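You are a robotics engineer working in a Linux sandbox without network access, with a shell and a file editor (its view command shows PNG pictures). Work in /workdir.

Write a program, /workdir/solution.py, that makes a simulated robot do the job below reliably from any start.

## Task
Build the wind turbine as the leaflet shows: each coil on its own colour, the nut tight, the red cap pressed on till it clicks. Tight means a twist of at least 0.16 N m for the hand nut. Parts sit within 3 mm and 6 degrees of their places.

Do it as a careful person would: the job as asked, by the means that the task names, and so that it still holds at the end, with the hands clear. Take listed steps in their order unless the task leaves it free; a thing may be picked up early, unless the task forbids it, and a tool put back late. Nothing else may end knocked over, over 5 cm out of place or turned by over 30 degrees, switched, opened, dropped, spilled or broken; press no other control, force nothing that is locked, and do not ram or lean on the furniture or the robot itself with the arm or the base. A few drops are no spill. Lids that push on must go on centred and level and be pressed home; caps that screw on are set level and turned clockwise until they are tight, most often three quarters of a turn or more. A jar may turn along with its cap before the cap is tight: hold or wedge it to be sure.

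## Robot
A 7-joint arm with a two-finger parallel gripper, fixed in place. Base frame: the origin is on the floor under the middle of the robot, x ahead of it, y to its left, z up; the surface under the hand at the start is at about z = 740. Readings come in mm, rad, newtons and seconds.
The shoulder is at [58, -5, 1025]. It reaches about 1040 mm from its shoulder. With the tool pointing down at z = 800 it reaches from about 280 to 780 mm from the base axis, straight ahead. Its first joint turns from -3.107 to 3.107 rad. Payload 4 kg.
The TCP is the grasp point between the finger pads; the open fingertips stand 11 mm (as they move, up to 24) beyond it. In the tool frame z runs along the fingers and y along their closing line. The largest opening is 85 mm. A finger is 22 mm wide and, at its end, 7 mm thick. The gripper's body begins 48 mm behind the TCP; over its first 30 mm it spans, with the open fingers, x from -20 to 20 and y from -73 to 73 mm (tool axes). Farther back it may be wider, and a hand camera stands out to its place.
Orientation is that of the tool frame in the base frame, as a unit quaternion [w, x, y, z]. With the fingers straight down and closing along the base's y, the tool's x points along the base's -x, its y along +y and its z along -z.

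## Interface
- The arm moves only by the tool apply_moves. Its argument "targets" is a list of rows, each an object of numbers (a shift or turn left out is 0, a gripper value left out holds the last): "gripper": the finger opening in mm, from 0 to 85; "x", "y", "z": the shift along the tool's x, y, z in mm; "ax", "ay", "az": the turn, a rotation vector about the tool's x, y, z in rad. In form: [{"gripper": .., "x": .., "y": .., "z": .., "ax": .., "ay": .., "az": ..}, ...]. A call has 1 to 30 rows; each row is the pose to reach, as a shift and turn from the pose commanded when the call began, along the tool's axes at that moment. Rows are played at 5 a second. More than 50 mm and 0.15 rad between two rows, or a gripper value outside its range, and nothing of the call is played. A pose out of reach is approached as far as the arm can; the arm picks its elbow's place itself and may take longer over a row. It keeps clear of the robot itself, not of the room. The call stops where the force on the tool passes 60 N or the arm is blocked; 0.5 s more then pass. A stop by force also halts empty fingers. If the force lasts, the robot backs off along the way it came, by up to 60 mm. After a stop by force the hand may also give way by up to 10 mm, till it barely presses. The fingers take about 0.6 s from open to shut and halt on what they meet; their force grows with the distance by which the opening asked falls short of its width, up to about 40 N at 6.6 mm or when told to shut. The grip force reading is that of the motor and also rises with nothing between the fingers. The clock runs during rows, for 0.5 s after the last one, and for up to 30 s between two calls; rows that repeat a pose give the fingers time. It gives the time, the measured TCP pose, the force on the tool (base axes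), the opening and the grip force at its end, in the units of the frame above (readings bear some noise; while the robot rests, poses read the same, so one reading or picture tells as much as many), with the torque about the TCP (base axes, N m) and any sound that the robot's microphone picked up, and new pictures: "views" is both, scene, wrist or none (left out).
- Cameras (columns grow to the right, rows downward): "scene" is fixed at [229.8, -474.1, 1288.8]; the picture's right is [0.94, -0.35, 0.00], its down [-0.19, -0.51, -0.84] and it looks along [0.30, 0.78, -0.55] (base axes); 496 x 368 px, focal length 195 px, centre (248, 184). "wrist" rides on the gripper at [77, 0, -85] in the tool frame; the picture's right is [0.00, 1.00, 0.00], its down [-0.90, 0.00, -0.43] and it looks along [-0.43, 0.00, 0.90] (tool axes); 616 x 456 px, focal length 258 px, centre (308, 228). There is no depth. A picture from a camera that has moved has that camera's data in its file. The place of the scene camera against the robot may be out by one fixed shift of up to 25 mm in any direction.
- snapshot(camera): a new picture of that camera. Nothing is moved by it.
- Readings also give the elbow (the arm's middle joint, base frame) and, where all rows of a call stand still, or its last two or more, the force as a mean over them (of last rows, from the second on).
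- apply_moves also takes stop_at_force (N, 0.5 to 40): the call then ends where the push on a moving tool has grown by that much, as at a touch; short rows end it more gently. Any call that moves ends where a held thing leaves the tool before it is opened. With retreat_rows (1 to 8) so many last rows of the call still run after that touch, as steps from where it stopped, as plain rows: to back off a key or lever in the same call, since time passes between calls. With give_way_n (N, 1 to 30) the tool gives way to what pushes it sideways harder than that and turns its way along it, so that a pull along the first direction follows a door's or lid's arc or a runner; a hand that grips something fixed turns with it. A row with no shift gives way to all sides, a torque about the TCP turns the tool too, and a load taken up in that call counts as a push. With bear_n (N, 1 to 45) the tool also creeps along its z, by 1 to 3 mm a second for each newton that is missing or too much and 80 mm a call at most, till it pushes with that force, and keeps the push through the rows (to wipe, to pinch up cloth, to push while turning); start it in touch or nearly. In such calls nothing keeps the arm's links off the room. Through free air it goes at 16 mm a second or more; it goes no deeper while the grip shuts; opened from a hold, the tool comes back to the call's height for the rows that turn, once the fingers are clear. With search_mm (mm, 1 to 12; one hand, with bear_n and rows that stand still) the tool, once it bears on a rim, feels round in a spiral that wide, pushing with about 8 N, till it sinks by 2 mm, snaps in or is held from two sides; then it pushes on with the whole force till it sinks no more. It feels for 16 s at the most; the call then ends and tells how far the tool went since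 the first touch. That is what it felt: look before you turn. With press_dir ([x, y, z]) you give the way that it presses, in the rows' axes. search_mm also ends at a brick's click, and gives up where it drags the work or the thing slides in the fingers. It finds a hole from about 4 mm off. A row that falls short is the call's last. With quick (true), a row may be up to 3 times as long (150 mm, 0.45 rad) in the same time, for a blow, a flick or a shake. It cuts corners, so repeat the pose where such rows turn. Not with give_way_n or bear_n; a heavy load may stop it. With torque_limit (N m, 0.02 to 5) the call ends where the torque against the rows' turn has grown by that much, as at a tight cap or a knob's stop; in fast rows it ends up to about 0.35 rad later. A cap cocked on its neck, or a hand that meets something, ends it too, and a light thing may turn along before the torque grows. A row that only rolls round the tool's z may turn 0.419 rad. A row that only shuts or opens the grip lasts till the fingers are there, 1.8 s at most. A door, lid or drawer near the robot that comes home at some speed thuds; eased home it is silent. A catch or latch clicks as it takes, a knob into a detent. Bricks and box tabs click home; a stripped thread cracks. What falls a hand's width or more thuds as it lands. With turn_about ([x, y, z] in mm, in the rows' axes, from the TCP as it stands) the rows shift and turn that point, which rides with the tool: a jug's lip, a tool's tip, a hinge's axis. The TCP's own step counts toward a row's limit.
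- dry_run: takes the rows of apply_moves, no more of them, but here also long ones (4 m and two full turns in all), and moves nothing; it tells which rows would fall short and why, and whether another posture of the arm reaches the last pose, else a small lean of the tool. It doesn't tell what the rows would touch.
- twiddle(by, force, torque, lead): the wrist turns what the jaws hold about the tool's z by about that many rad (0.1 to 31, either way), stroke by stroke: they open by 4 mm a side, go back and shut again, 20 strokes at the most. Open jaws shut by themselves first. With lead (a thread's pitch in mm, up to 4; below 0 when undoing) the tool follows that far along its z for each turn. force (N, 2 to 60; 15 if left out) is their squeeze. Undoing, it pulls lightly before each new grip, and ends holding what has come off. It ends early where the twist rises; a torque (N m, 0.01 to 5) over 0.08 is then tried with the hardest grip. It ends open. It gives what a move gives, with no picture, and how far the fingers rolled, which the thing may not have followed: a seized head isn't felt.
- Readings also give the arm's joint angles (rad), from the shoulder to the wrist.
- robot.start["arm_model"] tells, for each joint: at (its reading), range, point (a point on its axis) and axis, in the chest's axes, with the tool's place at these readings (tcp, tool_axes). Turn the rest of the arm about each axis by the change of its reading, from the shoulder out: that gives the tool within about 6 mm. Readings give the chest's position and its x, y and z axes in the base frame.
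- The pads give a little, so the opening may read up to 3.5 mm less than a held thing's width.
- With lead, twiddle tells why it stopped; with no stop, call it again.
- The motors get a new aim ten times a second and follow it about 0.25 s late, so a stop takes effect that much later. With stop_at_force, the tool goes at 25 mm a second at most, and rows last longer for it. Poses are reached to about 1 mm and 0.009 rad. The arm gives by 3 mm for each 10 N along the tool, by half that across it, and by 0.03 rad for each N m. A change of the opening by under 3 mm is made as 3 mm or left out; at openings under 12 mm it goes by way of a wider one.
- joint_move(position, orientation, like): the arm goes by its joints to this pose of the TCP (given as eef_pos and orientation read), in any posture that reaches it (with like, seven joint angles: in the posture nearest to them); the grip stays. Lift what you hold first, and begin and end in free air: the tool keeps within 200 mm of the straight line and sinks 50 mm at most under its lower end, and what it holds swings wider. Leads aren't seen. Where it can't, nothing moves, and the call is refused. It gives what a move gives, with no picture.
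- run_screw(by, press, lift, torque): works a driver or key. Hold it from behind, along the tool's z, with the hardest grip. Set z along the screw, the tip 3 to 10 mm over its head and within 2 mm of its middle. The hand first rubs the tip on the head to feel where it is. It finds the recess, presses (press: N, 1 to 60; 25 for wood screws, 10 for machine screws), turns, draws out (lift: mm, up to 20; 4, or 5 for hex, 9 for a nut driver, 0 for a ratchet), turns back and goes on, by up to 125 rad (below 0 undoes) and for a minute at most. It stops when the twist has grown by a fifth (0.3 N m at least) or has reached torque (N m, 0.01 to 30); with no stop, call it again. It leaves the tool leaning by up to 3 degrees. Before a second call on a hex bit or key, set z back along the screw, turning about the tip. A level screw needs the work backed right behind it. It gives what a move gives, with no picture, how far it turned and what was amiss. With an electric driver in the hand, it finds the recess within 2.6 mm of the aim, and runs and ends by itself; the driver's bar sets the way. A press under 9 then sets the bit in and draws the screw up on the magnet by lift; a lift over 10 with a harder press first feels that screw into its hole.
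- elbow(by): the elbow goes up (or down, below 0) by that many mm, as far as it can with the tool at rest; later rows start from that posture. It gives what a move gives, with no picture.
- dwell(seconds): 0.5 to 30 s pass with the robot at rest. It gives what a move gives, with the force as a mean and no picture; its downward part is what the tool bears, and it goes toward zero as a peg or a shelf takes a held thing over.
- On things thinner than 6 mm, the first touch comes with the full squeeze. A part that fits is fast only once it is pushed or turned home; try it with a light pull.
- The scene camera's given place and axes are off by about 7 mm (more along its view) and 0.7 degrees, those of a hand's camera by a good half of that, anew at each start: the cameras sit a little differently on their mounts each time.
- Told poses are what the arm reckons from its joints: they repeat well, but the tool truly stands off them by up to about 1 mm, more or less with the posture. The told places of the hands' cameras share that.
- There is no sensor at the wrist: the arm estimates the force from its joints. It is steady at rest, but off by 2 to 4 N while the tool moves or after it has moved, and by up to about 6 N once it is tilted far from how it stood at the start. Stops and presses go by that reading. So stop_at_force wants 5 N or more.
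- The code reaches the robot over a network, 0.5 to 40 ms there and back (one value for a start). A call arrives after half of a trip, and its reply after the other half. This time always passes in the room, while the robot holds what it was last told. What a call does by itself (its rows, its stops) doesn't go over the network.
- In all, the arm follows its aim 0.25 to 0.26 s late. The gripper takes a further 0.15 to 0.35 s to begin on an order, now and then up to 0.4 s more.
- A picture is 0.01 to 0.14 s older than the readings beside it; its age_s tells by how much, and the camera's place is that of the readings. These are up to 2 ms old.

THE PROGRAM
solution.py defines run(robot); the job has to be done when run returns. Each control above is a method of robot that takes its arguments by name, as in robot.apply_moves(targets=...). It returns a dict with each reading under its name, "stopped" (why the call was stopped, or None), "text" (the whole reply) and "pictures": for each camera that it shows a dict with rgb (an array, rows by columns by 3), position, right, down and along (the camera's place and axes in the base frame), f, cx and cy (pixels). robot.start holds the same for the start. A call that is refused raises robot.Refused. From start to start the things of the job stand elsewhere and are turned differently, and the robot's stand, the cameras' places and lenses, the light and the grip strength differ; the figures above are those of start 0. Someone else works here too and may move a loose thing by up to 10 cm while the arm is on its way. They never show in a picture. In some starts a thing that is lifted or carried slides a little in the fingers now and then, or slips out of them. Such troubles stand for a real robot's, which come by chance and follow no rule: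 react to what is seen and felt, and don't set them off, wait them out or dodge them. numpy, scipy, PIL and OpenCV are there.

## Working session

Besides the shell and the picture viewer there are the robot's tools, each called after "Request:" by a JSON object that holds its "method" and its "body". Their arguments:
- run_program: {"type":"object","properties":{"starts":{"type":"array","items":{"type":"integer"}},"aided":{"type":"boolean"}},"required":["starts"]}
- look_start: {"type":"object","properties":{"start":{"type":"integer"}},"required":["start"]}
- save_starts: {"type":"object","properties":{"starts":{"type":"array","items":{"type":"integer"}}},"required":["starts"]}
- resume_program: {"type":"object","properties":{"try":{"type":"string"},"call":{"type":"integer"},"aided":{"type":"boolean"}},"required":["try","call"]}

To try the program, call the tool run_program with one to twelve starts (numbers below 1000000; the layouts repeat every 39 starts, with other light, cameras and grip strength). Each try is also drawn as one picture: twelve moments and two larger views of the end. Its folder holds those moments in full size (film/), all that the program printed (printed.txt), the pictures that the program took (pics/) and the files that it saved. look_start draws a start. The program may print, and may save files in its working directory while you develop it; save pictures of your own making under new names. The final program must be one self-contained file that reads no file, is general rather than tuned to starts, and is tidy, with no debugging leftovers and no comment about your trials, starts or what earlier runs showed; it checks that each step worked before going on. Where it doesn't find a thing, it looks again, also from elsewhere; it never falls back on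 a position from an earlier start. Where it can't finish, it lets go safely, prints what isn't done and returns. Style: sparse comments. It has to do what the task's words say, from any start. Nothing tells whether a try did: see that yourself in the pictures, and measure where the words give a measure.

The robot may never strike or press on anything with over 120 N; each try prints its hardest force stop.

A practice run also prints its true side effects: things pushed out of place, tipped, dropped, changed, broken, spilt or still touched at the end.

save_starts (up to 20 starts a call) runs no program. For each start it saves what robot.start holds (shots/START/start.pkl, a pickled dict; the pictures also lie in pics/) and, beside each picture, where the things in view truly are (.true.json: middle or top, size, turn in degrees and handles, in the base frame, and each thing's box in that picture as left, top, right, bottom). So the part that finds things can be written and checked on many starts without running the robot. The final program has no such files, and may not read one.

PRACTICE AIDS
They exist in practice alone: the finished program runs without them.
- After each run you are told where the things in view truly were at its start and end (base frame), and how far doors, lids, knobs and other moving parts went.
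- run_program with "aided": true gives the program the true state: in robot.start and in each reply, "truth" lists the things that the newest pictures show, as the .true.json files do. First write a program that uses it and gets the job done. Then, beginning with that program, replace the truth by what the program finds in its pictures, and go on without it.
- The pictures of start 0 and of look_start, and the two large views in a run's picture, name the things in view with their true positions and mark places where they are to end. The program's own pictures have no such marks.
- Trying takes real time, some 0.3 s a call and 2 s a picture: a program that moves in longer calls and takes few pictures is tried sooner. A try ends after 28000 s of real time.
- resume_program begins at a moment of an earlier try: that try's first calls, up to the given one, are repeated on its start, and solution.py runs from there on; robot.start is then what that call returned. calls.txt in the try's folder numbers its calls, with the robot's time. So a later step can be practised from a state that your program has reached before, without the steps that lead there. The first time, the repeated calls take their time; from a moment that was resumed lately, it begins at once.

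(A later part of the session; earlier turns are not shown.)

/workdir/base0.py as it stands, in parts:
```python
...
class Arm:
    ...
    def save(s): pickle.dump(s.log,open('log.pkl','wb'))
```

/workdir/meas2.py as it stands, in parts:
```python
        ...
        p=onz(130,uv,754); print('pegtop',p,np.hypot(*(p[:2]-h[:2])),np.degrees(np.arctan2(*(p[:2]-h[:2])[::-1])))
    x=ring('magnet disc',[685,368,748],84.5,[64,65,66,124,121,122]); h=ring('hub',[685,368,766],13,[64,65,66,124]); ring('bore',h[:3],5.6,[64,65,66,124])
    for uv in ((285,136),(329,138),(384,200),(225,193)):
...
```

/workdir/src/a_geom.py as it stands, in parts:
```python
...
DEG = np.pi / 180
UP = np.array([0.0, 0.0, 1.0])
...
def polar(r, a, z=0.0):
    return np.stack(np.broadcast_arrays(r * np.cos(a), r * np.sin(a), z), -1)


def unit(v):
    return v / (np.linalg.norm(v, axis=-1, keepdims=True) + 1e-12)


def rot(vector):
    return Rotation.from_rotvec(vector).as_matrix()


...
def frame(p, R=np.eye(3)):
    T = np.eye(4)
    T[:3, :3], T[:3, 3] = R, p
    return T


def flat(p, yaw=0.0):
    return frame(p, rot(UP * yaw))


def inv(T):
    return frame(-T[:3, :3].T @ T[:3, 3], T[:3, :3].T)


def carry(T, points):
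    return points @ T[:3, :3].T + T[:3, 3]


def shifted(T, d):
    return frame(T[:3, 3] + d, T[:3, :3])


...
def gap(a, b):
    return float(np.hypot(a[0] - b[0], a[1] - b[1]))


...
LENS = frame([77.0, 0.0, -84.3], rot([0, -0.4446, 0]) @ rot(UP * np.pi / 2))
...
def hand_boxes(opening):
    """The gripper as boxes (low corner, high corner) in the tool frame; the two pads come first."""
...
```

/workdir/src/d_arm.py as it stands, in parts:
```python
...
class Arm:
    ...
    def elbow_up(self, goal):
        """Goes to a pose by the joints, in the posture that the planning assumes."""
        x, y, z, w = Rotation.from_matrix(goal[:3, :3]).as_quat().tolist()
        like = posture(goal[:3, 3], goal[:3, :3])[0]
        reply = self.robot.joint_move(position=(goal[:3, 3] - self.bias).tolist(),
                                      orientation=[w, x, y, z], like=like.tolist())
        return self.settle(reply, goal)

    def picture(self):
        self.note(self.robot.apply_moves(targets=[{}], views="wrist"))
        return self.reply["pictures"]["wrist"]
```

```bash
cd /workdir
cat > src/b_parts.py <<'E'
# ---------------------------------------------------------------- the kit (mm, z up from a part's foot)

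BORE, SEAT_CIRCLE, INNER_PEGS, OUTER_PEGS = 5.35, 56.0, 22.0, 76.0
BASE_TOP, SHAFT_STEP, SHAFT_TOP = 18.0, 221.0, 247.0
SCOOP_ARC, SCOOP_WALL, SCOOP_HEIGHT = 27.0, 4.4, 60.0
COLOURS = ("yellow", "blue", "red")
THIRDS = np.arange(3) * 120 * DEG
CHANNELS = {"light": (0.3, 0.55, 0.15), "red": (1, -1, 0), "yellow": (0, 1, -1), "blue": (-1, 0, 1),
            "teal": (-1, 1, 0), "warm": (1, 0, -1)}
CHANNEL_INDEX = {name: i for i, name in enumerate(CHANNELS)}


class Shape:
    """A part as upright cylinders, and as edge points with the contrast to expect across them.

    An edge's sign is 1 where its channel is stronger inside, -1 where it is weaker and 0 for any contrast.
    """

    def __init__(self, radius, height, period=None):
        self.radius, self.height, self.period = radius, height, period
        self.solids, self.rims, self.flanks = np.zeros((0, 5)), np.zeros((0, 12)), np.zeros((0, 7))

    def solid(self, r, z0, z1, at=(0, 0)):
        self.solids = np.vstack([self.solids, [at[0], at[1], r, z0, z1]])

    def rim(self, r, z, channel, sign, at=(0, 0), count=None, arc=(0, 360), outline=False):
        count = count or int(np.clip(2.2 * r, 10, 90))
        a = (arc[0] + (arc[1] - arc[0]) * (np.arange(count) + 0.5) / count) * DEG
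        tags = np.tile([CHANNEL_INDEX[channel], sign, outline], (count, 1))
        rows = np.c_[polar(r, a, z) + [at[0], at[1], 0], polar(1.0, a + np.pi / 2), polar(1.0, a), tags]
        self.rims = np.vstack([self.rims, rows])

    def flank(self, r, heights, channel, sign, at=(0, 0), slope=0.0):
        for z in heights:
            self.flanks = np.vstack([self.flanks, [at[0], at[1], z, r, slope, CHANNEL_INDEX[channel], sign]])

    def edges(self, eye):
        """Points, normals of their planes through the eye (outward) and tags (channel, sign, outline)."""
        points, outward = self.rims[:, :3], self.rims[:, 6:9]
        normals = unit(np.cross(self.rims[:, 3:6], points - eye))
        normals *= np.sign((normals * outward).sum(1))[:, None]
        found = [(points, normals, self.rims[:, 9:])]
        centre, r, slope = self.flanks[:, :3], self.flanks[:, 3], self.flanks[:, 4]
        to_eye = eye - centre
        cosine = (r - np.tan(slope) * to_eye[:, 2]) / (np.hypot(to_eye[:, 0], to_eye[:, 1]) + 1e-9)
        ok = abs(cosine) < 1
        for side in (-1, 1):
            a = np.arctan2(to_eye[:, 1], to_eye[:, 0]) + side * np.arccos(np.clip(cosine, -1, 1))
            found.append(((centre + polar(r, a))[ok], polar(np.cos(slope), a, np.sin(slope))[ok],
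                          np.c_[self.flanks[:, 5:], np.ones(len(r))][ok]))
        return [np.concatenate(column) for column in zip(*found)]


def seat_offset(k):
    """Coil seat k of the base; the base's x points to a yellow seat."""
    return polar(SEAT_CIRCLE, k * 60 * DEG, BASE_TOP)


def base_shape():
    shape = Shape(85, SHAFT_TOP, np.pi)
    shape.solid(85, 0, BASE_TOP)
    shape.solid(12, 0, 28)
    shape.solid(5, 0, SHAFT_TOP)
    for k in range(6):
        shape.solid(4, 0, 32, seat_offset(k))
        shape.rim(23.15, BASE_TOP, COLOURS[k % 3], 1, seat_offset(k), 30)
    return shape


def coil_shape(colour):
    shape = Shape(18, 16)
    shape.solid(18, 0, 16)
    shape.rim(18, 16, colour, 1)
    shape.rim(5.3, 16, "light", -1, count=16)
    return shape


def bearing_shape():
    shape = Shape(15, 12)
    shape.solid(15, 0, 12)
    shape.rim(12.2, 12, "light", -1, count=32)
    shape.rim(8.3, 12, "light", 1, count=24)
    return shape


def bush_shape():
    shape = Shape(11, 12)
    shape.solid(11, 0, 12)
    shape.rim(10.9, 11.7, "yellow", 1, outline=True, count=32)
    shape.rim(10.9, 0.3, "yellow", 1, outline=True, count=32)
    shape.flank(11, (3, 6, 9), "yellow", 1)
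    shape.rim(5.4, 12, "light", -1, count=20)
    return shape


def nut_shape():
    shape = Shape(15.5, 14)
    shape.solid(15.2, 0.7, 13)
    shape.rim(15.2, 13, "light", -1, outline=True, count=44)
    shape.rim(15.2, 0.7, "light", -1, outline=True, count=44)
    shape.flank(15.2, (4, 7, 10), "light", -1)
    return shape


def cap_shape():
    shape = Shape(11, 22)
    shape.solid(11, 0, 12)
    shape.rim(10.9, 0.2, "red", 1, outline=True, count=32)
    shape.flank(11, (2, 4, 6, 8, 10), "red", 1)
    for slope in np.arange(4, 80, 4) * DEG:
        shape.flank(11 * np.cos(slope), [11 + 11 * np.sin(slope)], "red", 1, slope=slope)
    return shape


def disc_shape(thickness, channel, sign, pegs=None, holes=False):
    shape = Shape(85, thickness + 18, 120 * DEG)
    shape.thickness, shape.pegs = thickness, pegs
    shape.solid(85, 0, thickness)
    shape.solid(13, 0, shape.height)
    shape.rim(BORE, shape.height, "light", -1, count=20)
    for a in THIRDS:
        if holes:
            shape.rim(3.75, thickness, "light", -1, polar(OUTER_PEGS, a), 16)
        if pegs is not None:
            for r in (INNER_PEGS, OUTER_PEGS):
                shape.solid(3, 0, thickness + 10, polar(r, a + pegs))
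    if holes:
        shape.rim(84.7, thickness - 0.2, channel, sign)
    else:
        shape.rim(84.8, thickness - 0.3, channel, sign, outline=True, count=60)
        shape.rim(84.8, 0.3, channel, sign, outline=True, count=60)
        for k in range(12):
            shape.rim(7.6, thickness, "light", 1, polar(SEAT_CIRCLE, (15 + 30 * k) * DEG), 12)
    return shape


def scoop_shape():
    """Its x runs from the plain post to the post with the pin; the wall bulges towards y."""
    shape = Shape(34, 70, 2 * np.pi)
    for a in np.linspace(12, 168, 27) * DEG:
        shape.solid(SCOOP_WALL / 2 + 0.3, 0, SCOOP_HEIGHT, polar(SCOOP_ARC, a))
    for z in (0.3, SCOOP_HEIGHT - 0.3):
        shape.rim(SCOOP_ARC + SCOOP_WALL / 2, z, "teal", 1, count=30, arc=(15, 165), outline=True)
        shape.rim(SCOOP_ARC - SCOOP_WALL / 2, z, "teal", -1, count=30, arc=(15, 165), outline=True)
    heights = np.linspace(4, 56, 12)
    shape.flank(SCOOP_ARC + SCOOP_WALL / 2, heights, "teal", 1)
    for x in (-SCOOP_ARC, SCOOP_ARC):
        shape.solid(6.5, 0, SCOOP_HEIGHT, (x, 0))
        shape.flank(6.5, heights, "teal", 1, (x, 0))
        for z in (0.6, SCOOP_HEIGHT - 0.8):
            shape.rim(6.4, z, "teal", 1, (x, 0), 18, outline=True)
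    shape.solid(3, 0, 70, (SCOOP_ARC, 0))
    return shape


SHAPES = {"base": base_shape(), "bearing": bearing_shape(), "bush": bush_shape(), "nut": nut_shape(),
          "cap": cap_shape(), "scoop": scoop_shape(),
          "magnet disc": disc_shape(8, "light", -1, pegs=0.0),
          "pegged disc": disc_shape(5, "light", 1, pegs=60 * DEG, holes=True),
          "cover disc": disc_shape(5, "warm", 1, holes=True),
          **{colour + " coil": coil_shape(colour) for colour in COLOURS}}
KIT = {**dict.fromkeys(SHAPES, 1), "bearing": 2, "scoop": 6, **{colour + " coil": 2 for colour in COLOURS}}


class Thing:
    def __init__(self, kind, pose):
        self.kind, self.shape, self.pose = kind, SHAPES[kind], pose
        self.built = False

    @property
    def at(self):
        return self.pose[:3, 3]

    def cylinders(self):
        """Rows of x, y, radius, bottom and top in the base frame."""
        solids = self.shape.solids
        foot, top = (carry(self.pose, solids[:, [0, 1, k]]) for k in (3, 4))
        return np.c_[(foot + top)[:, :2] / 2, solids[:, 2], foot[:, 2], top[:, 2]]


E
cat > src/c_vision.py <<'E'
# ---------------------------------------------------------------- seeing

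def ray_hits_cylinders(eye, points, cylinders, beyond):
    """Whether the line from the eye to each point (or on past it) goes through a cylinder."""
    d = (points - eye)[:, None, :]
    o = eye[:2] - cylinders[:, :2]
    a, b = (d[..., :2] ** 2).sum(-1) + 1e-9, (d[..., :2] * o).sum(-1)
    square = b * b - a * ((o ** 2).sum(-1) - (cylinders[:, 2] - 0.45) ** 2)
    root = np.sqrt(np.maximum(square, 0))
    dz = np.where(abs(d[..., 2]) < 1e-6, 1e-6, d[..., 2])
    low, top = (cylinders[:, 3] + 0.45 - eye[2]) / dz, (cylinders[:, 4] - 0.45 - eye[2]) / dz
    enter = np.maximum(np.maximum((-b - root) / a, np.minimum(low, top)), 0)
    leave = np.minimum(np.minimum((-b + root) / a, np.maximum(low, top)), np.where(beyond, 9.0, 1.0)[:, None])
    return ((square > 0) & (enter < leave)).any(1)


def sample(image, uv):
    return map_coordinates(image, [uv[..., 1], uv[..., 0]], order=1, mode="nearest")


class View:
    """A wrist picture, with the tool's pose and the camera's mounting error applied."""

    def __init__(self, picture, opening, mount, gains):
        axes = np.c_[picture["right"], picture["down"], picture["along"]]
        self.told = frame(picture["position"], Rotation.from_matrix(axes).as_matrix())
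        self.tool = self.told @ inv(LENS)
        self.f, self.centre = picture["f"], np.array([picture["cx"], picture["cy"]]) - 0.5
        self.opening = opening
        self.rgb = cv2.GaussianBlur(picture["rgb"].astype(np.float32), (0, 0), 0.6) * np.float32(gains)
        self.channels = [self.rgb @ np.float32(weights) for weights in CHANNELS.values()]
        self.remount(mount)

    def remount(self, mount):
        self.pose = self.told @ frame(mount[:3], rot(mount[3:] / 100))
        self.eye = self.pose[:3, 3]

    def project(self, points):
        local = (points - self.eye) @ self.pose[:3, :3]
        return self.f * local[..., :2] / np.maximum(local[..., 2:], 1.0) + self.centre

    def shows(self, points, margin=1.2, beyond=False):
        """Whether points lie in the picture and clear of the hand (or, with beyond, of its backdrop too)."""
        uv = self.project(points)
        inside = ((uv > 3) & (uv < np.array(self.rgb.shape[1::-1]) - 4)).all(-1)
        back = inv(self.tool)
        eye = carry(back, self.eye)
        d = carry(back, points) - eye
        d[abs(d) < 1e-6] = 1e-6
        for lo, hi in hand_boxes(self.opening):
            a, b = (lo - margin - eye) / d, (hi + margin - eye) / d
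            enter, leave = np.minimum(a, b).max(-1), np.maximum(a, b).min(-1)
            inside &= ~((enter < leave) & (leave > 0) & (beyond | (enter < 1)))
        return inside

    def edges(self, shape, pose, others=()):
        """The shape's visible edge points (own frame), their picture normals, channels and signs."""
        eye = carry(inv(pose), self.eye)
        points, normals, tags = shape.edges(eye)
        world, outline = carry(pose, points), tags[:, 2] > 0
        seen = self.shows(world, beyond=outline) & ~ray_hits_cylinders(eye, points, shape.solids, outline)
        for thing in others:
            if gap(thing.at, pose[:3, 3]) < 300:
                alike = outline & (thing.shape is shape)
                seen &= ~ray_hits_cylinders(self.eye, world, thing.cylinders() + [0, 0, 1.5, 0, 0.5], alike)
        across = unit(normals @ pose[:3, :3].T @ self.pose[:3, :2])
        return points[seen], across[seen], tags[seen, 0].astype(int), tags[seen, 1]

    def contrast(self, uv, across, channel, sign, width=0.75):
        """The step across each edge; uv has the edge points along its first axis."""
        across = across.reshape((-1,) + (1,) * (uv.ndim - 2) + (2,)) * width
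        step = np.zeros(uv.shape[:-1], np.float32)
        for c in np.unique(channel):
            k = channel == c
            step[k] = sample(self.channels[c], uv[k] - across[k]) - sample(self.channels[c], uv[k] + across[k])
        return step * sign.reshape((-1,) + (1,) * (uv.ndim - 2))

    def match(self, shape, pose, others, reach):
        """Pairs the shape's edge points with edges of the picture within reach pixels."""
        points, across, channel, sign = self.edges(shape, pose, others)
        uv, t = self.project(carry(pose, points)), np.arange(-reach, reach + 0.01, 0.25)
        step = self.contrast(uv[:, None] + across[:, None] * t[:, None], across, channel, sign)
        best = (step * (1 - 0.3 * (t / reach) ** 2)).argmax(1) if len(uv) else np.zeros(0, int)
        k, i = np.clip(best, 1, len(t) - 2), np.arange(len(uv))
        before, peak, after = step[i, k - 1], step[i, k], step[i, k + 1]
        offset = t[k] + 0.25 * np.clip((before - after) / (2 * (before - 2 * peak + after) - 1e-6), -1, 1)
        good = (best == k) & (peak > 4)
        weight = np.minimum(peak[good] / 15, 1)
        return Match(self, points[good], (uv + across * offset[:, None])[good], across[good], weight, len(uv))


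class Match(namedtuple("Match", "view points targets across weight visible")):
    def errors(self, pose):
        return ((self.view.project(carry(pose, self.points)) - self.targets) * self.across).sum(1)


Fit = namedtuple("Fit", "pose quality count")
ON_TABLE = (30, 30, 0, 0, 0, 1)


def nudged(pose, x):
    return frame(pose[:3, 3] + x[:3], rot(x[3:]) @ pose[:3, :3])


def search(views, shape, pose, others=(), span=6.0, turn=0.0, step=1.0):
    """The best place on a grid of level shifts and turns round a guess."""
    ticks = np.arange(-span, span + 0.01, step)
    shifts = np.array([(x, y, 0) for x in ticks for y in ticks])
    turns = np.arange(-turn, turn + 1e-6, 1.3 * step / shape.radius) if turn else [0.0]
    best = (-np.inf, pose)
    for a in turns:
        trial, score = nudged(pose, np.array([0, 0, 0, 0, 0, a])), np.zeros(len(shifts))
        for view in views:
            points, across, channel, sign = view.edges(shape, trial, others)
            uv = view.project(carry(trial, points)[:, None] + shifts)
            score += np.tanh(view.contrast(uv, across, channel, sign, 1.3) / 25).sum(0)
        if score.max() > best[0]:
            best = (score.max(), shifted(trial, shifts[score.argmax()]))
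    return best[1]


def refine(views, shape, guess, others=(), freedom=ON_TABLE, reaches=(3.5, 2, 1.5)):
    """Fits a shape's edges; freedom is how far x, y, z and the turns about them may be off."""
    freedom = np.array(freedom, float) * [1, 1, 1, 1, 1, shape.period is not None]
    free = np.eye(6)[freedom > 0] * freedom
    x = np.zeros(len(free))
    for reach in reaches:
        matches = [view.match(shape, nudged(guess, x @ free), others, reach) for view in views]
        if sum(len(m.points) for m in matches) < 8:
            return Fit(guess, 0.0, sum(m.visible for m in matches))
        for _ in range(2):
            pose = nudged(guess, x @ free)
            weights = [m.weight / np.hypot(1, m.errors(pose) / (0.35 * reach)) for m in matches]

            def residuals(x):
                moved = nudged(guess, x @ free)
                return np.concatenate([m.errors(moved) * w for m, w in zip(matches, weights)] + [1.5 * x])

            x = least_squares(residuals, x, max_nfev=6).x
    pose, count = nudged(guess, x @ free), sum(m.visible for m in matches)
    return Fit(pose, sum((m.weight * (abs(m.errors(pose)) < 0.9)).sum() for m in matches) / count, count)


def calibrate(views, base, others, mount):
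    """The camera's mounting error and the base's pose that best explain views of the base."""
    shape, x = SHAPES["base"], np.r_[mount, np.zeros(4)]

    def apply(x):
        for view in views:
            view.remount(x[:6])
        return nudged(base, np.r_[x[6:9], 0, 0, x[9] / 100])

    for reach in (3.5, 2.5, 1.5):
        pose = apply(x)
        starts = [search([v], shape, pose, others, 14, step=2) if reach > 3 else pose for v in views]
        matches = [v.match(shape, start, others, reach) for v, start in zip(views, starts)]

        def residuals(x):
            moved = apply(x)
            return np.concatenate([m.errors(moved) * m.weight for m in matches] + [x[:6] * 0.1])

        x = least_squares(residuals, x, loss="soft_l1", f_scale=0.4).x
    pose = apply(x)
    return x[:6], pose, max(np.median(abs(m.errors(pose))) for m in matches if len(m.points) > 20)


E
cat > t1.py <<'E'
import pickle,sys
exec(''.join(open(f'src/{n}.py').read() for n in ('a_geom','b_parts','c_vision')))
from PIL import Image
M=[]
for s in (1,2,4,6,8,13):
    out,truth=pickle.load(open(f'runs/008_start{s}/survey.pkl','rb'))
    vs=[View(c,o,np.zeros(6),np.ones(3)) for c,o in out]
    X,Y=np.meshgrid(np.arange(1050,200,-2.),np.arange(850,-650,-2.),indexing='ij'); P=np.stack([X,Y,0*X+748],-1)
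    best=np.full(X.shape,1e9); im=np.zeros(X.shape+(3,))
    for v in vs:
        uv=v.project(P).astype(np.float32); d=np.where(v.shows(P,5),np.linalg.norm(P-v.eye,axis=-1),1e9)
        w=cv2.remap(v.rgb,uv[...,0],uv[...,1],cv2.INTER_LINEAR); k=d<best; im[k]=w[k]; best[k]=d[k]
    M.append(im)
Image.fromarray(np.vstack([np.hstack(M[i:i+2]) for i in (0,2,4)]).astype(np.uint8)).save('v/a.png')
E
python t1.py
```

```text
(no output)
```

View /workdir/v/a.png

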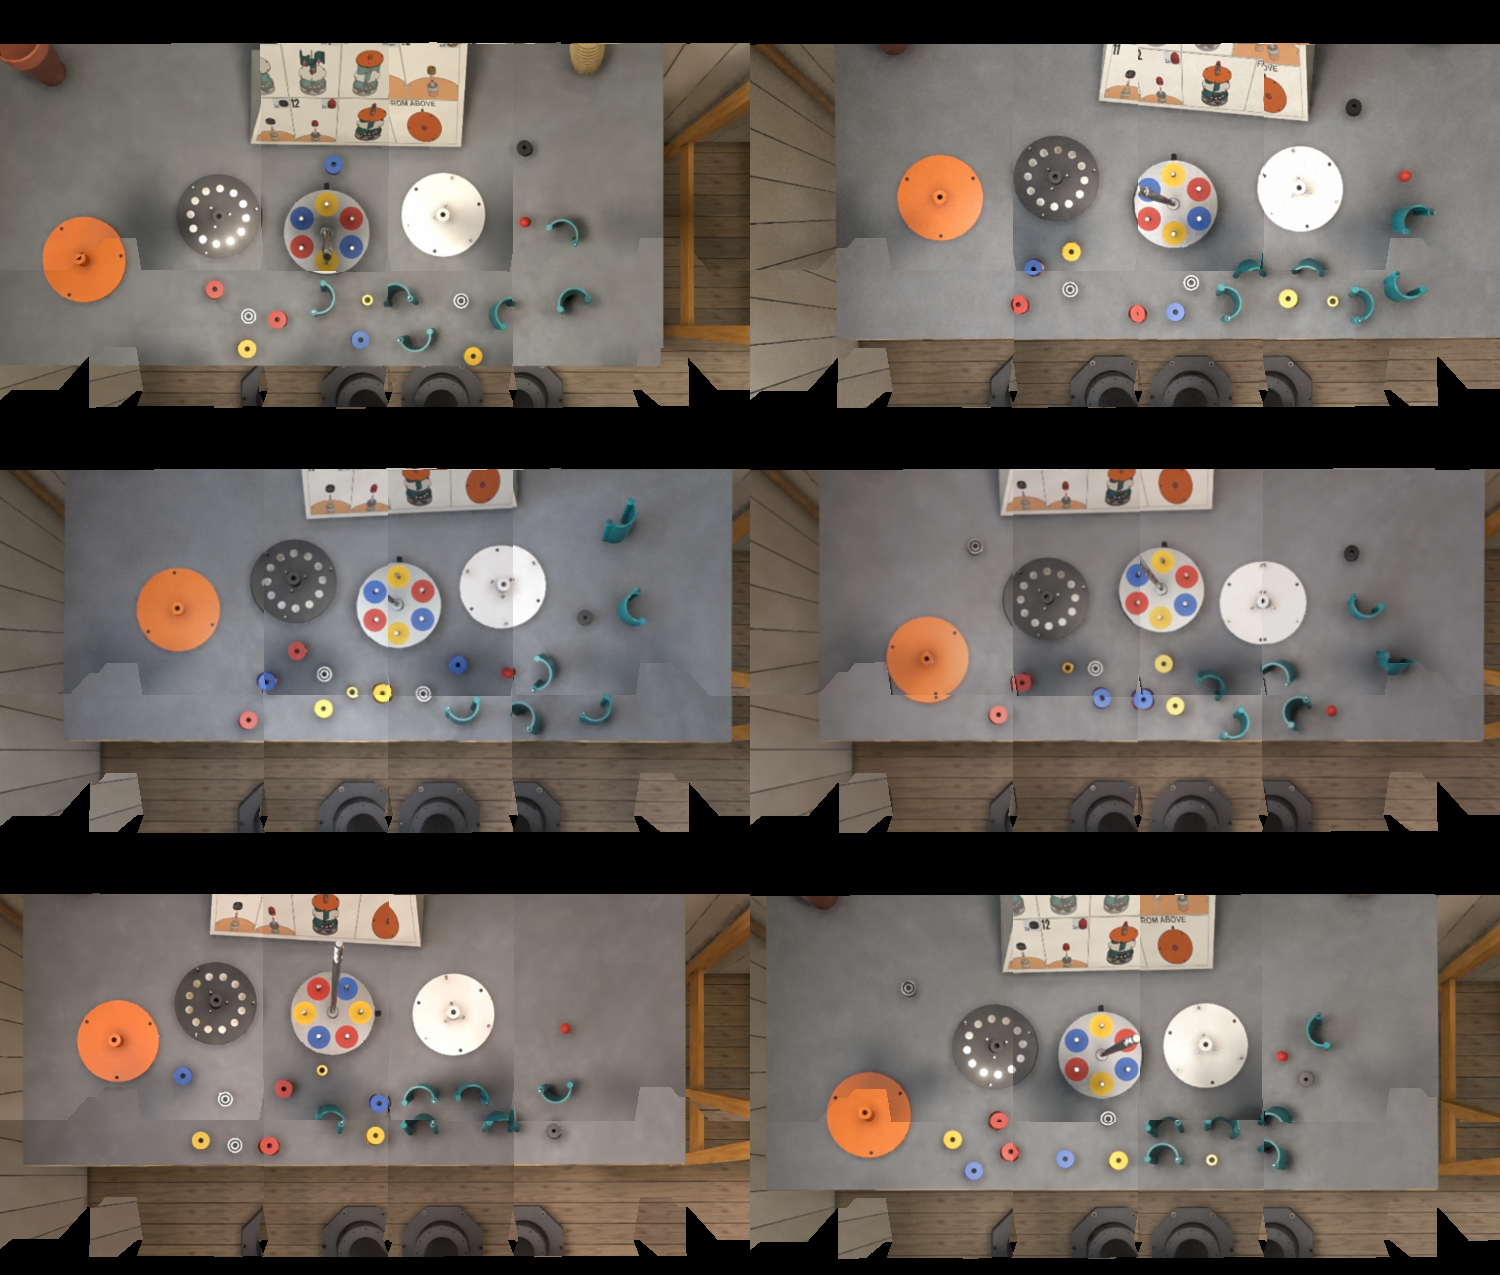

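```bash
cd /workdir; cat > src/c2_survey.py <<'E'
# ---------------------------------------------------------------- finding things on the table

CELL, CORNER, CELLS = 1.5, np.array([180.0, -720.0]), (600, 1060)


def radial_probes(*rings):
    """Point pairs (stronger, weaker) and a channel, from rings of (radius, radius, channel)."""
    return [(polar(strong, a), polar(weak, a), channel)
            for strong, weak, channel in rings for a in np.arange(16) * np.pi / 8]


# For each kind: the height at which to look, the probes, and the turns to try.
PROBES = {
    "base": (BASE_TOP, [(seat_offset(k) + polar(17, a), seat_offset(k) + polar(28, a), COLOURS[k % 3])
                        for k in range(6) for a in k * 60 * DEG + np.arange(4) * np.pi / 2],
             np.arange(0, 180, 6) * DEG),
    "scoop": (45, [(polar(27, a), polar(r, a), "teal") for r in (15, 39) for a in np.linspace(0, np.pi, 9)]
              + [(polar(27, a), polar(27, b), "teal") for a, b in ((0, -0.6), (np.pi, np.pi + 0.6))],
              np.arange(0, 360, 12) * DEG),
    "magnet disc": (6, radial_probes((90, 80, "light"), (92, 68, "light")), [0]),
    "pegged disc": (5, radial_probes((80, 90, "light"), (68, 92, "light")), [0]),
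    "cover disc": (5, radial_probes((80, 90, "warm")), [0]),
    "bearing": (12, radial_probes((13.6, 10.2, "light"), (6.9, 10.2, "light")), [0]),
    "bush": (10, radial_probes((8.5, 14.5, "yellow"), (8.5, 14.5, "warm")), [0]),
    "nut": (8, radial_probes((20, 11, "light")), [0]),
    "cap": (10, radial_probes((6, 15, "red")), [0]),
    **{c + " coil": (16, radial_probes((14.5, 22, c), (10, 2, c)), [0]) for c in COLOURS}}


class Chart:
    """Views laid over each other on a level grid."""

    def __init__(self, views, table):
        self.views, self.table, self.layers = views, table, {}
        self.masks = [self.weights(view) for view in views]

    @staticmethod
    def weights(view):
        """Per pixel: nothing on the hand, and most where the table is seen steeply."""
        rows, columns = view.rgb.shape[:2]
        uv = np.stack(np.meshgrid(np.arange(2, columns, 4), np.arange(2, rows, 4)), -1) - 0.5
        rays = unit(np.dstack([(uv - view.centre) / view.f, np.ones(uv.shape[:2])])) @ view.pose[:3, :3].T
        weight = view.shows(view.eye + 400 * rays, margin=5) * np.maximum(-rays[..., 2], 0) ** 4
        return cv2.resize(weight.astype(np.float32), (columns, rows), interpolation=cv2.INTER_NEAREST)

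    def warp(self, view, image, height):
        K = np.array([[view.f, 0, view.centre[0]], [0, view.f, view.centre[1]], [0, 0, 1]])
        plane = np.c_[[0, CELL, 0], [CELL, 0, 0], np.r_[CORNER, self.table + height] - view.eye]
        H = K @ view.pose[:3, :3].T @ plane
        ahead = H[2, 0] * np.arange(CELLS[1]) + H[2, 1] * np.arange(CELLS[0])[:, None] + H[2, 2] > 0
        return cv2.warpPerspective(image, H, CELLS[::-1], flags=cv2.INTER_LINEAR | cv2.WARP_INVERSE_MAP) * ahead

    def layer(self, channel, height):
        if (channel, height) not in self.layers:
            total, weight = np.zeros(CELLS, np.float32), np.full(CELLS, 1e-4, np.float32)
            for view, mask in zip(self.views, self.masks):
                total += self.warp(view, view.channels[CHANNEL_INDEX[channel]] * mask, height)
                weight += self.warp(view, mask, height)
            self.layers[channel, height] = np.where(weight > 0.02, total / weight, np.float32(np.nan))
        return self.layers[channel, height]

    def value(self, channel, height, point):
        return sample(self.layer(channel, height), ((point[:2] - CORNER) / CELL)[None, ::-1])[0]

    def candidates(self, kind, count):
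        height, probes, turns = PROBES[kind]
        pad = 66
        layers = {c: np.pad(self.layer(c, height), pad, constant_values=np.nan) for c in {p[2] for p in probes}}

        def moved(channel, offset):
            i, j = np.round(offset[:2] / CELL).astype(int) + pad
            return layers[channel][i:i + CELLS[0], j:j + CELLS[1]]

        best, yaw = np.zeros(CELLS, np.float32), np.zeros(CELLS)
        for turn in turns:
            R, score = rot(UP * turn), np.zeros(CELLS, np.float32)
            for strong, weak, channel in probes:
                step = moved(channel, R @ strong) - moved(channel, R @ weak)
                score += np.fmin(np.fmax(step, -25), 25 + 0.1 * np.fmax(step, 0))
            yaw[score > best] = turn
            best = np.maximum(best, score)
        found = []
        while len(found) < count and best.max() > 5 * len(probes):
            i, j = np.unravel_index(best.argmax(), CELLS)
            found.append((flat(np.r_[CORNER + CELL * np.array([i, j]), self.table], yaw[i, j]),
                          best[i, j] / len(probes) / 25))
            cv2.circle(best, (int(j), int(i)), int(SHAPES[kind].radius / CELL), 0, -1)
        return found

    def best_views(self, point, count=3):
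        seeing = [v for v in self.views if v.shows(point + UP * 10, margin=5)]
        return sorted(seeing, key=lambda v: gap(v.eye, point))[:count]

    def examine(self, kind, guess, others):
        shape, views = SHAPES[kind], self.best_views(guess[:3, 3])
        if not views:
            return Fit(guess, 0.0, 0)
        turn = {"scoop": 14 * DEG, "base": 6 * DEG}.get(kind, 0.0)
        guess = search(views, shape, guess, others, 4.5, turn, 1.5)
        if kind.endswith("disc"):
            guess = search(views, shape, guess, others, 0, 60 * DEG, 1.5)
        return refine(views, shape, guess, others, reaches=(2, 1.5))

    def find(self, wanted, known):
        """Up to the wanted number of each kind, best fits first, clear of what is known."""
        things = list(known)
        for group in (["base"], [k for k in wanted if k.endswith("disc")], ["scoop"],
                      [k for k in wanted if SHAPES[k].radius < 20]):
            fits = []
            for kind in group:
                for guess, score in self.candidates(kind, KIT[kind] + 5) if wanted.get(kind) else ():
                    if not any(overlap(Thing(kind, guess), t) for t in things):
                        fit = self.examine(kind, guess, things)
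                        fits.append((fit.quality * min(score, 1), Thing(kind, fit.pose)))
            left = dict(wanted)
            for merit, thing in sorted(fits, key=lambda f: -f[0]):
                thing.merit = merit
                if merit > 0.25 and left[thing.kind] and not any(overlap(thing, t) for t in things):
                    left[thing.kind] -= 1
                    things.append(thing)
        return things[len(known):]

    def clutter(self, things):
        """Cylinders over whatever else stands on or behind the table, and the cells of bare table."""
        bare = np.zeros(CELLS, bool)
        for view, mask in zip(self.views, self.masks):
            rgb = cv2.blur(view.rgb, (5, 5))
            grey = ((np.ptp(rgb, axis=2) < 0.075 * rgb.mean(2) + 2) | (rgb.min(2) > 215)) & (mask > 0.05)
            bare |= self.warp(view, cv2.erode(grey.astype(np.float32), np.ones((3, 3))), 0) > 0.5
        bare = bare.astype(np.uint8)
        for thing in things:
            i, j = ((thing.at[:2] - CORNER) / CELL).astype(int)
            cv2.circle(bare, (int(j), int(i)), int((thing.shape.radius + 14) / CELL), 1, -1)
        bare = cv2.morphologyEx(bare, cv2.MORPH_CLOSE, np.ones((5, 5), np.uint8))
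        bare = cv2.morphologyEx(bare, cv2.MORPH_OPEN, np.ones((21, 21), np.uint8))
        _, labels, stats, _ = cv2.connectedComponentsWithStats(bare)
        bare = labels == 1 + stats[1:, cv2.CC_STAT_AREA].argmax()
        depth = distance_transform_edt(~bare) * CELL
        behind = np.maximum.accumulate(bare, 0) & (depth > 8) & (depth < 170)
        i, j = np.nonzero(behind[::10, ::10])
        tops = self.table + np.minimum(20 + 1.7 * depth[::10, ::10][i, j], 265)
        return np.c_[CORNER + 10 * CELL * np.c_[i, j], 10 + 0 * i, self.table + 0 * i, tops], bare


def overlap(a, b):
    if gap(a.at, b.at) > a.shape.radius + b.shape.radius:
        return False
    p, q = a.cylinders(), b.cylinders()
    apart = np.linalg.norm(p[:, None, :2] - q[:, :2], axis=-1) - p[:, None, 2] - q[:, 2]
    return apart.min() < -3 or (a.kind == b.kind and gap(a.at, b.at) < 20)


def white_balance(views, table):
    """Gains that make the table grey, with a brightness of 130."""
    points = np.array([(x, y, table) for x in range(420, 780, 10) for y in range(-400, 600, 10)], float)
    colours = []
    for view in views:
        u, v = view.project(points[view.shows(points, margin=5)]).astype(int).T
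        colours.append(view.rgb[v, u])
    colours = np.concatenate(colours) + 1
    tint = np.median(colours / colours.mean(1, keepdims=True), 0)
    return 130 / tint / np.median(colours.mean(1))


E
cat > lib.py <<'E'
import pickle,sys,time,os
exec(''.join(open(f'/workdir/src/{n}.py').read() for n in ('a_geom','b_parts','c_vision','c2_survey')))
from PIL import Image
np.set_printoptions(suppress=True,precision=2,linewidth=200)
E
cat > t1.py <<'E'
from lib import *
M=[]
for s in (1,2,4,6,8,13):
    out,truth=pickle.load(open(f'runs/008_start{s}/survey.pkl','rb')); t0=time.time()
    vs=[View(c,o,np.zeros(6),np.ones(3)) for c,o in out]; g=white_balance(vs,740)
    vs=[View(c,o,np.zeros(6),g) for c,o in out]
    ch=Chart(vs,740); b=ch.find({'base':1},[])[0]
    m,pose,err=calibrate(ch.best_views(b.at,5),b.pose,[],np.zeros(6))
    for v in vs: v.remount(m)
    print(s,g,m,pose[:3,3],err,round(time.time()-t0))
    ch=Chart(vs,pose[2,3]); th=ch.find({k:n+2 for k,n in KIT.items()},[])
    for k in KIT: print('  ',k,[round(float(t.merit),2) for t in th if t.kind==k],end='')
    print(round(time.time()-t0))
    cl,bare=ch.clutter(th)
    im=np.nan_to_num(np.dstack([ch.layer('light',8)]*3)).clip(0,255).astype(np.uint8); im[...,1][bare]+=15
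    for t in th:
        for c in t.cylinders(): cv2.circle(im,tuple(((c[1::-1]-CORNER[::-1])/CELL).astype(int).tolist()),int(c[2]/CELL),(255,0,0),1)
    for c in cl: cv2.circle(im,tuple(((c[1::-1]-CORNER[::-1])/CELL).astype(int).tolist()),2,(0,0,255),-1)
    M.append(cv2.resize(im[::-1,::-1],None,fx=.7,fy=.7,interpolation=cv2.INTER_AREA))
Image.fromarray(np.vstack([np.hstack(M[i:i+2]) for i in (0,2,4)]).astype(np.uint8)).save('v/a.png')
E
python t1.py
```

```text
1 [0.96 0.99 1.05] [-0.16 -0.98 -0.21  0.18 -0.49  0.06] [587.85 199.76 736.82] 0.12672193422086325 6
   base [1.0]   bearing [1.0, 1.0]   bush [0.88]   nut [0.89, 0.37]   cap [0.97]   scoop [0.84, 0.83, 0.75, 0.73, 0.72, 0.68]   magnet disc [0.99]   pegged disc [1.0]   cover disc [1.0]   yellow coil [1.0, 0.96]   blue coil [1.0, 1.0]   red coil [1.0, 0.99]21
2 [0.87 0.89 0.9 ] [ 0.56  0.93 -1.72 -0.56  0.48  0.86] [639.    -1.41 745.44] 0.14441692364890582 6
   base [1.0]   bearing [1.0, 0.99]   bush [0.95]   nut [0.85, 0.33]   cap [1.0, 0.28]   scoop [0.92, 0.87, 0.81, 0.76, 0.74, 0.73]   magnet disc [0.98]   pegged disc [1.0, 0.98]   cover disc []   yellow coil [1.0, 1.0]   blue coil [1.0, 0.99]   red coil [0.98, 0.96]22
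4 [0.99 0.98 0.94] [ 0.23  0.11 -0.41  0.18  0.62 -0.72] [689.62  51.2  734.62] 0.26450248505426144 4
   base [1.0]   bearing [1.0, 1.0]   bush [0.87]   nut [0.85, 0.3, 0.28]   cap [0.96]   scoop [0.87, 0.79, 0.78, 0.77, 0.77, 0.76]   magnet disc [1.0]   pegged disc [1.0, 0.99]   cover disc []   yellow coil [1.0, 0.96]   blue coil [1.0, 1.0]   red coil [0.99, 0.96]21
6 [0.96 1.   1.  ] [-0.   -0.4  -0.09 -0.25  0.31 -0.36] [720.41  26.59 728.98] 0.1956000562624104 5
   base [1.0]   bearing [1.0, 1.0]   bush [0.86]   nut [0.86, 0.3, 0.29]   cap [0.91]   scoop [0.85, 0.81, 0.77, 0.72, 0.71, 0.69]   magnet disc [0.96]   pegged disc [1.0]   cover disc [0.99]   yellow coil [0.98, 0.96]   blue coil [0.98, 0.87]   red coil [0.94, 0.9]22
8 [0.99 1.06 1.09] [-0.68  3.67  5.69 -0.35 -0.24  0.26] [720.26 187.33 722.29] 0.3297039609966842 4
   base [1.0]   bearing [1.0, 0.99]   bush [0.87]   nut [0.91, 0.37, 0.29]   cap [0.98, 0.33]   scoop [0.81, 0.79, 0.78, 0.76, 0.74, 0.72]   magnet disc [0.99]   pegged disc [1.0, 0.95]   cover disc []   yellow coil [1.0, 0.99]   blue coil [1.0, 0.99]   red coil [1.0, 0.98]19
13 [0.96 0.98 1.01] [ 0.07 -0.05 -0.02  0.34 -0.53  0.47] [641.63 151.22 740.52] 0.13171982095269147 4
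   base [1.0]   bearing [1.0, 1.0]   bush [0.81]   nut [0.82, 0.38]   cap [0.99, 0.27]   scoop [0.82, 0.79, 0.77, 0.73, 0.71, 0.71]   magnet disc [0.98]   pegged disc [1.0, 1.0]   cover disc []   yellow coil [1.0, 0.99]   blue coil [1.0, 1.0]   red coil [0.98, 0.95]20
```

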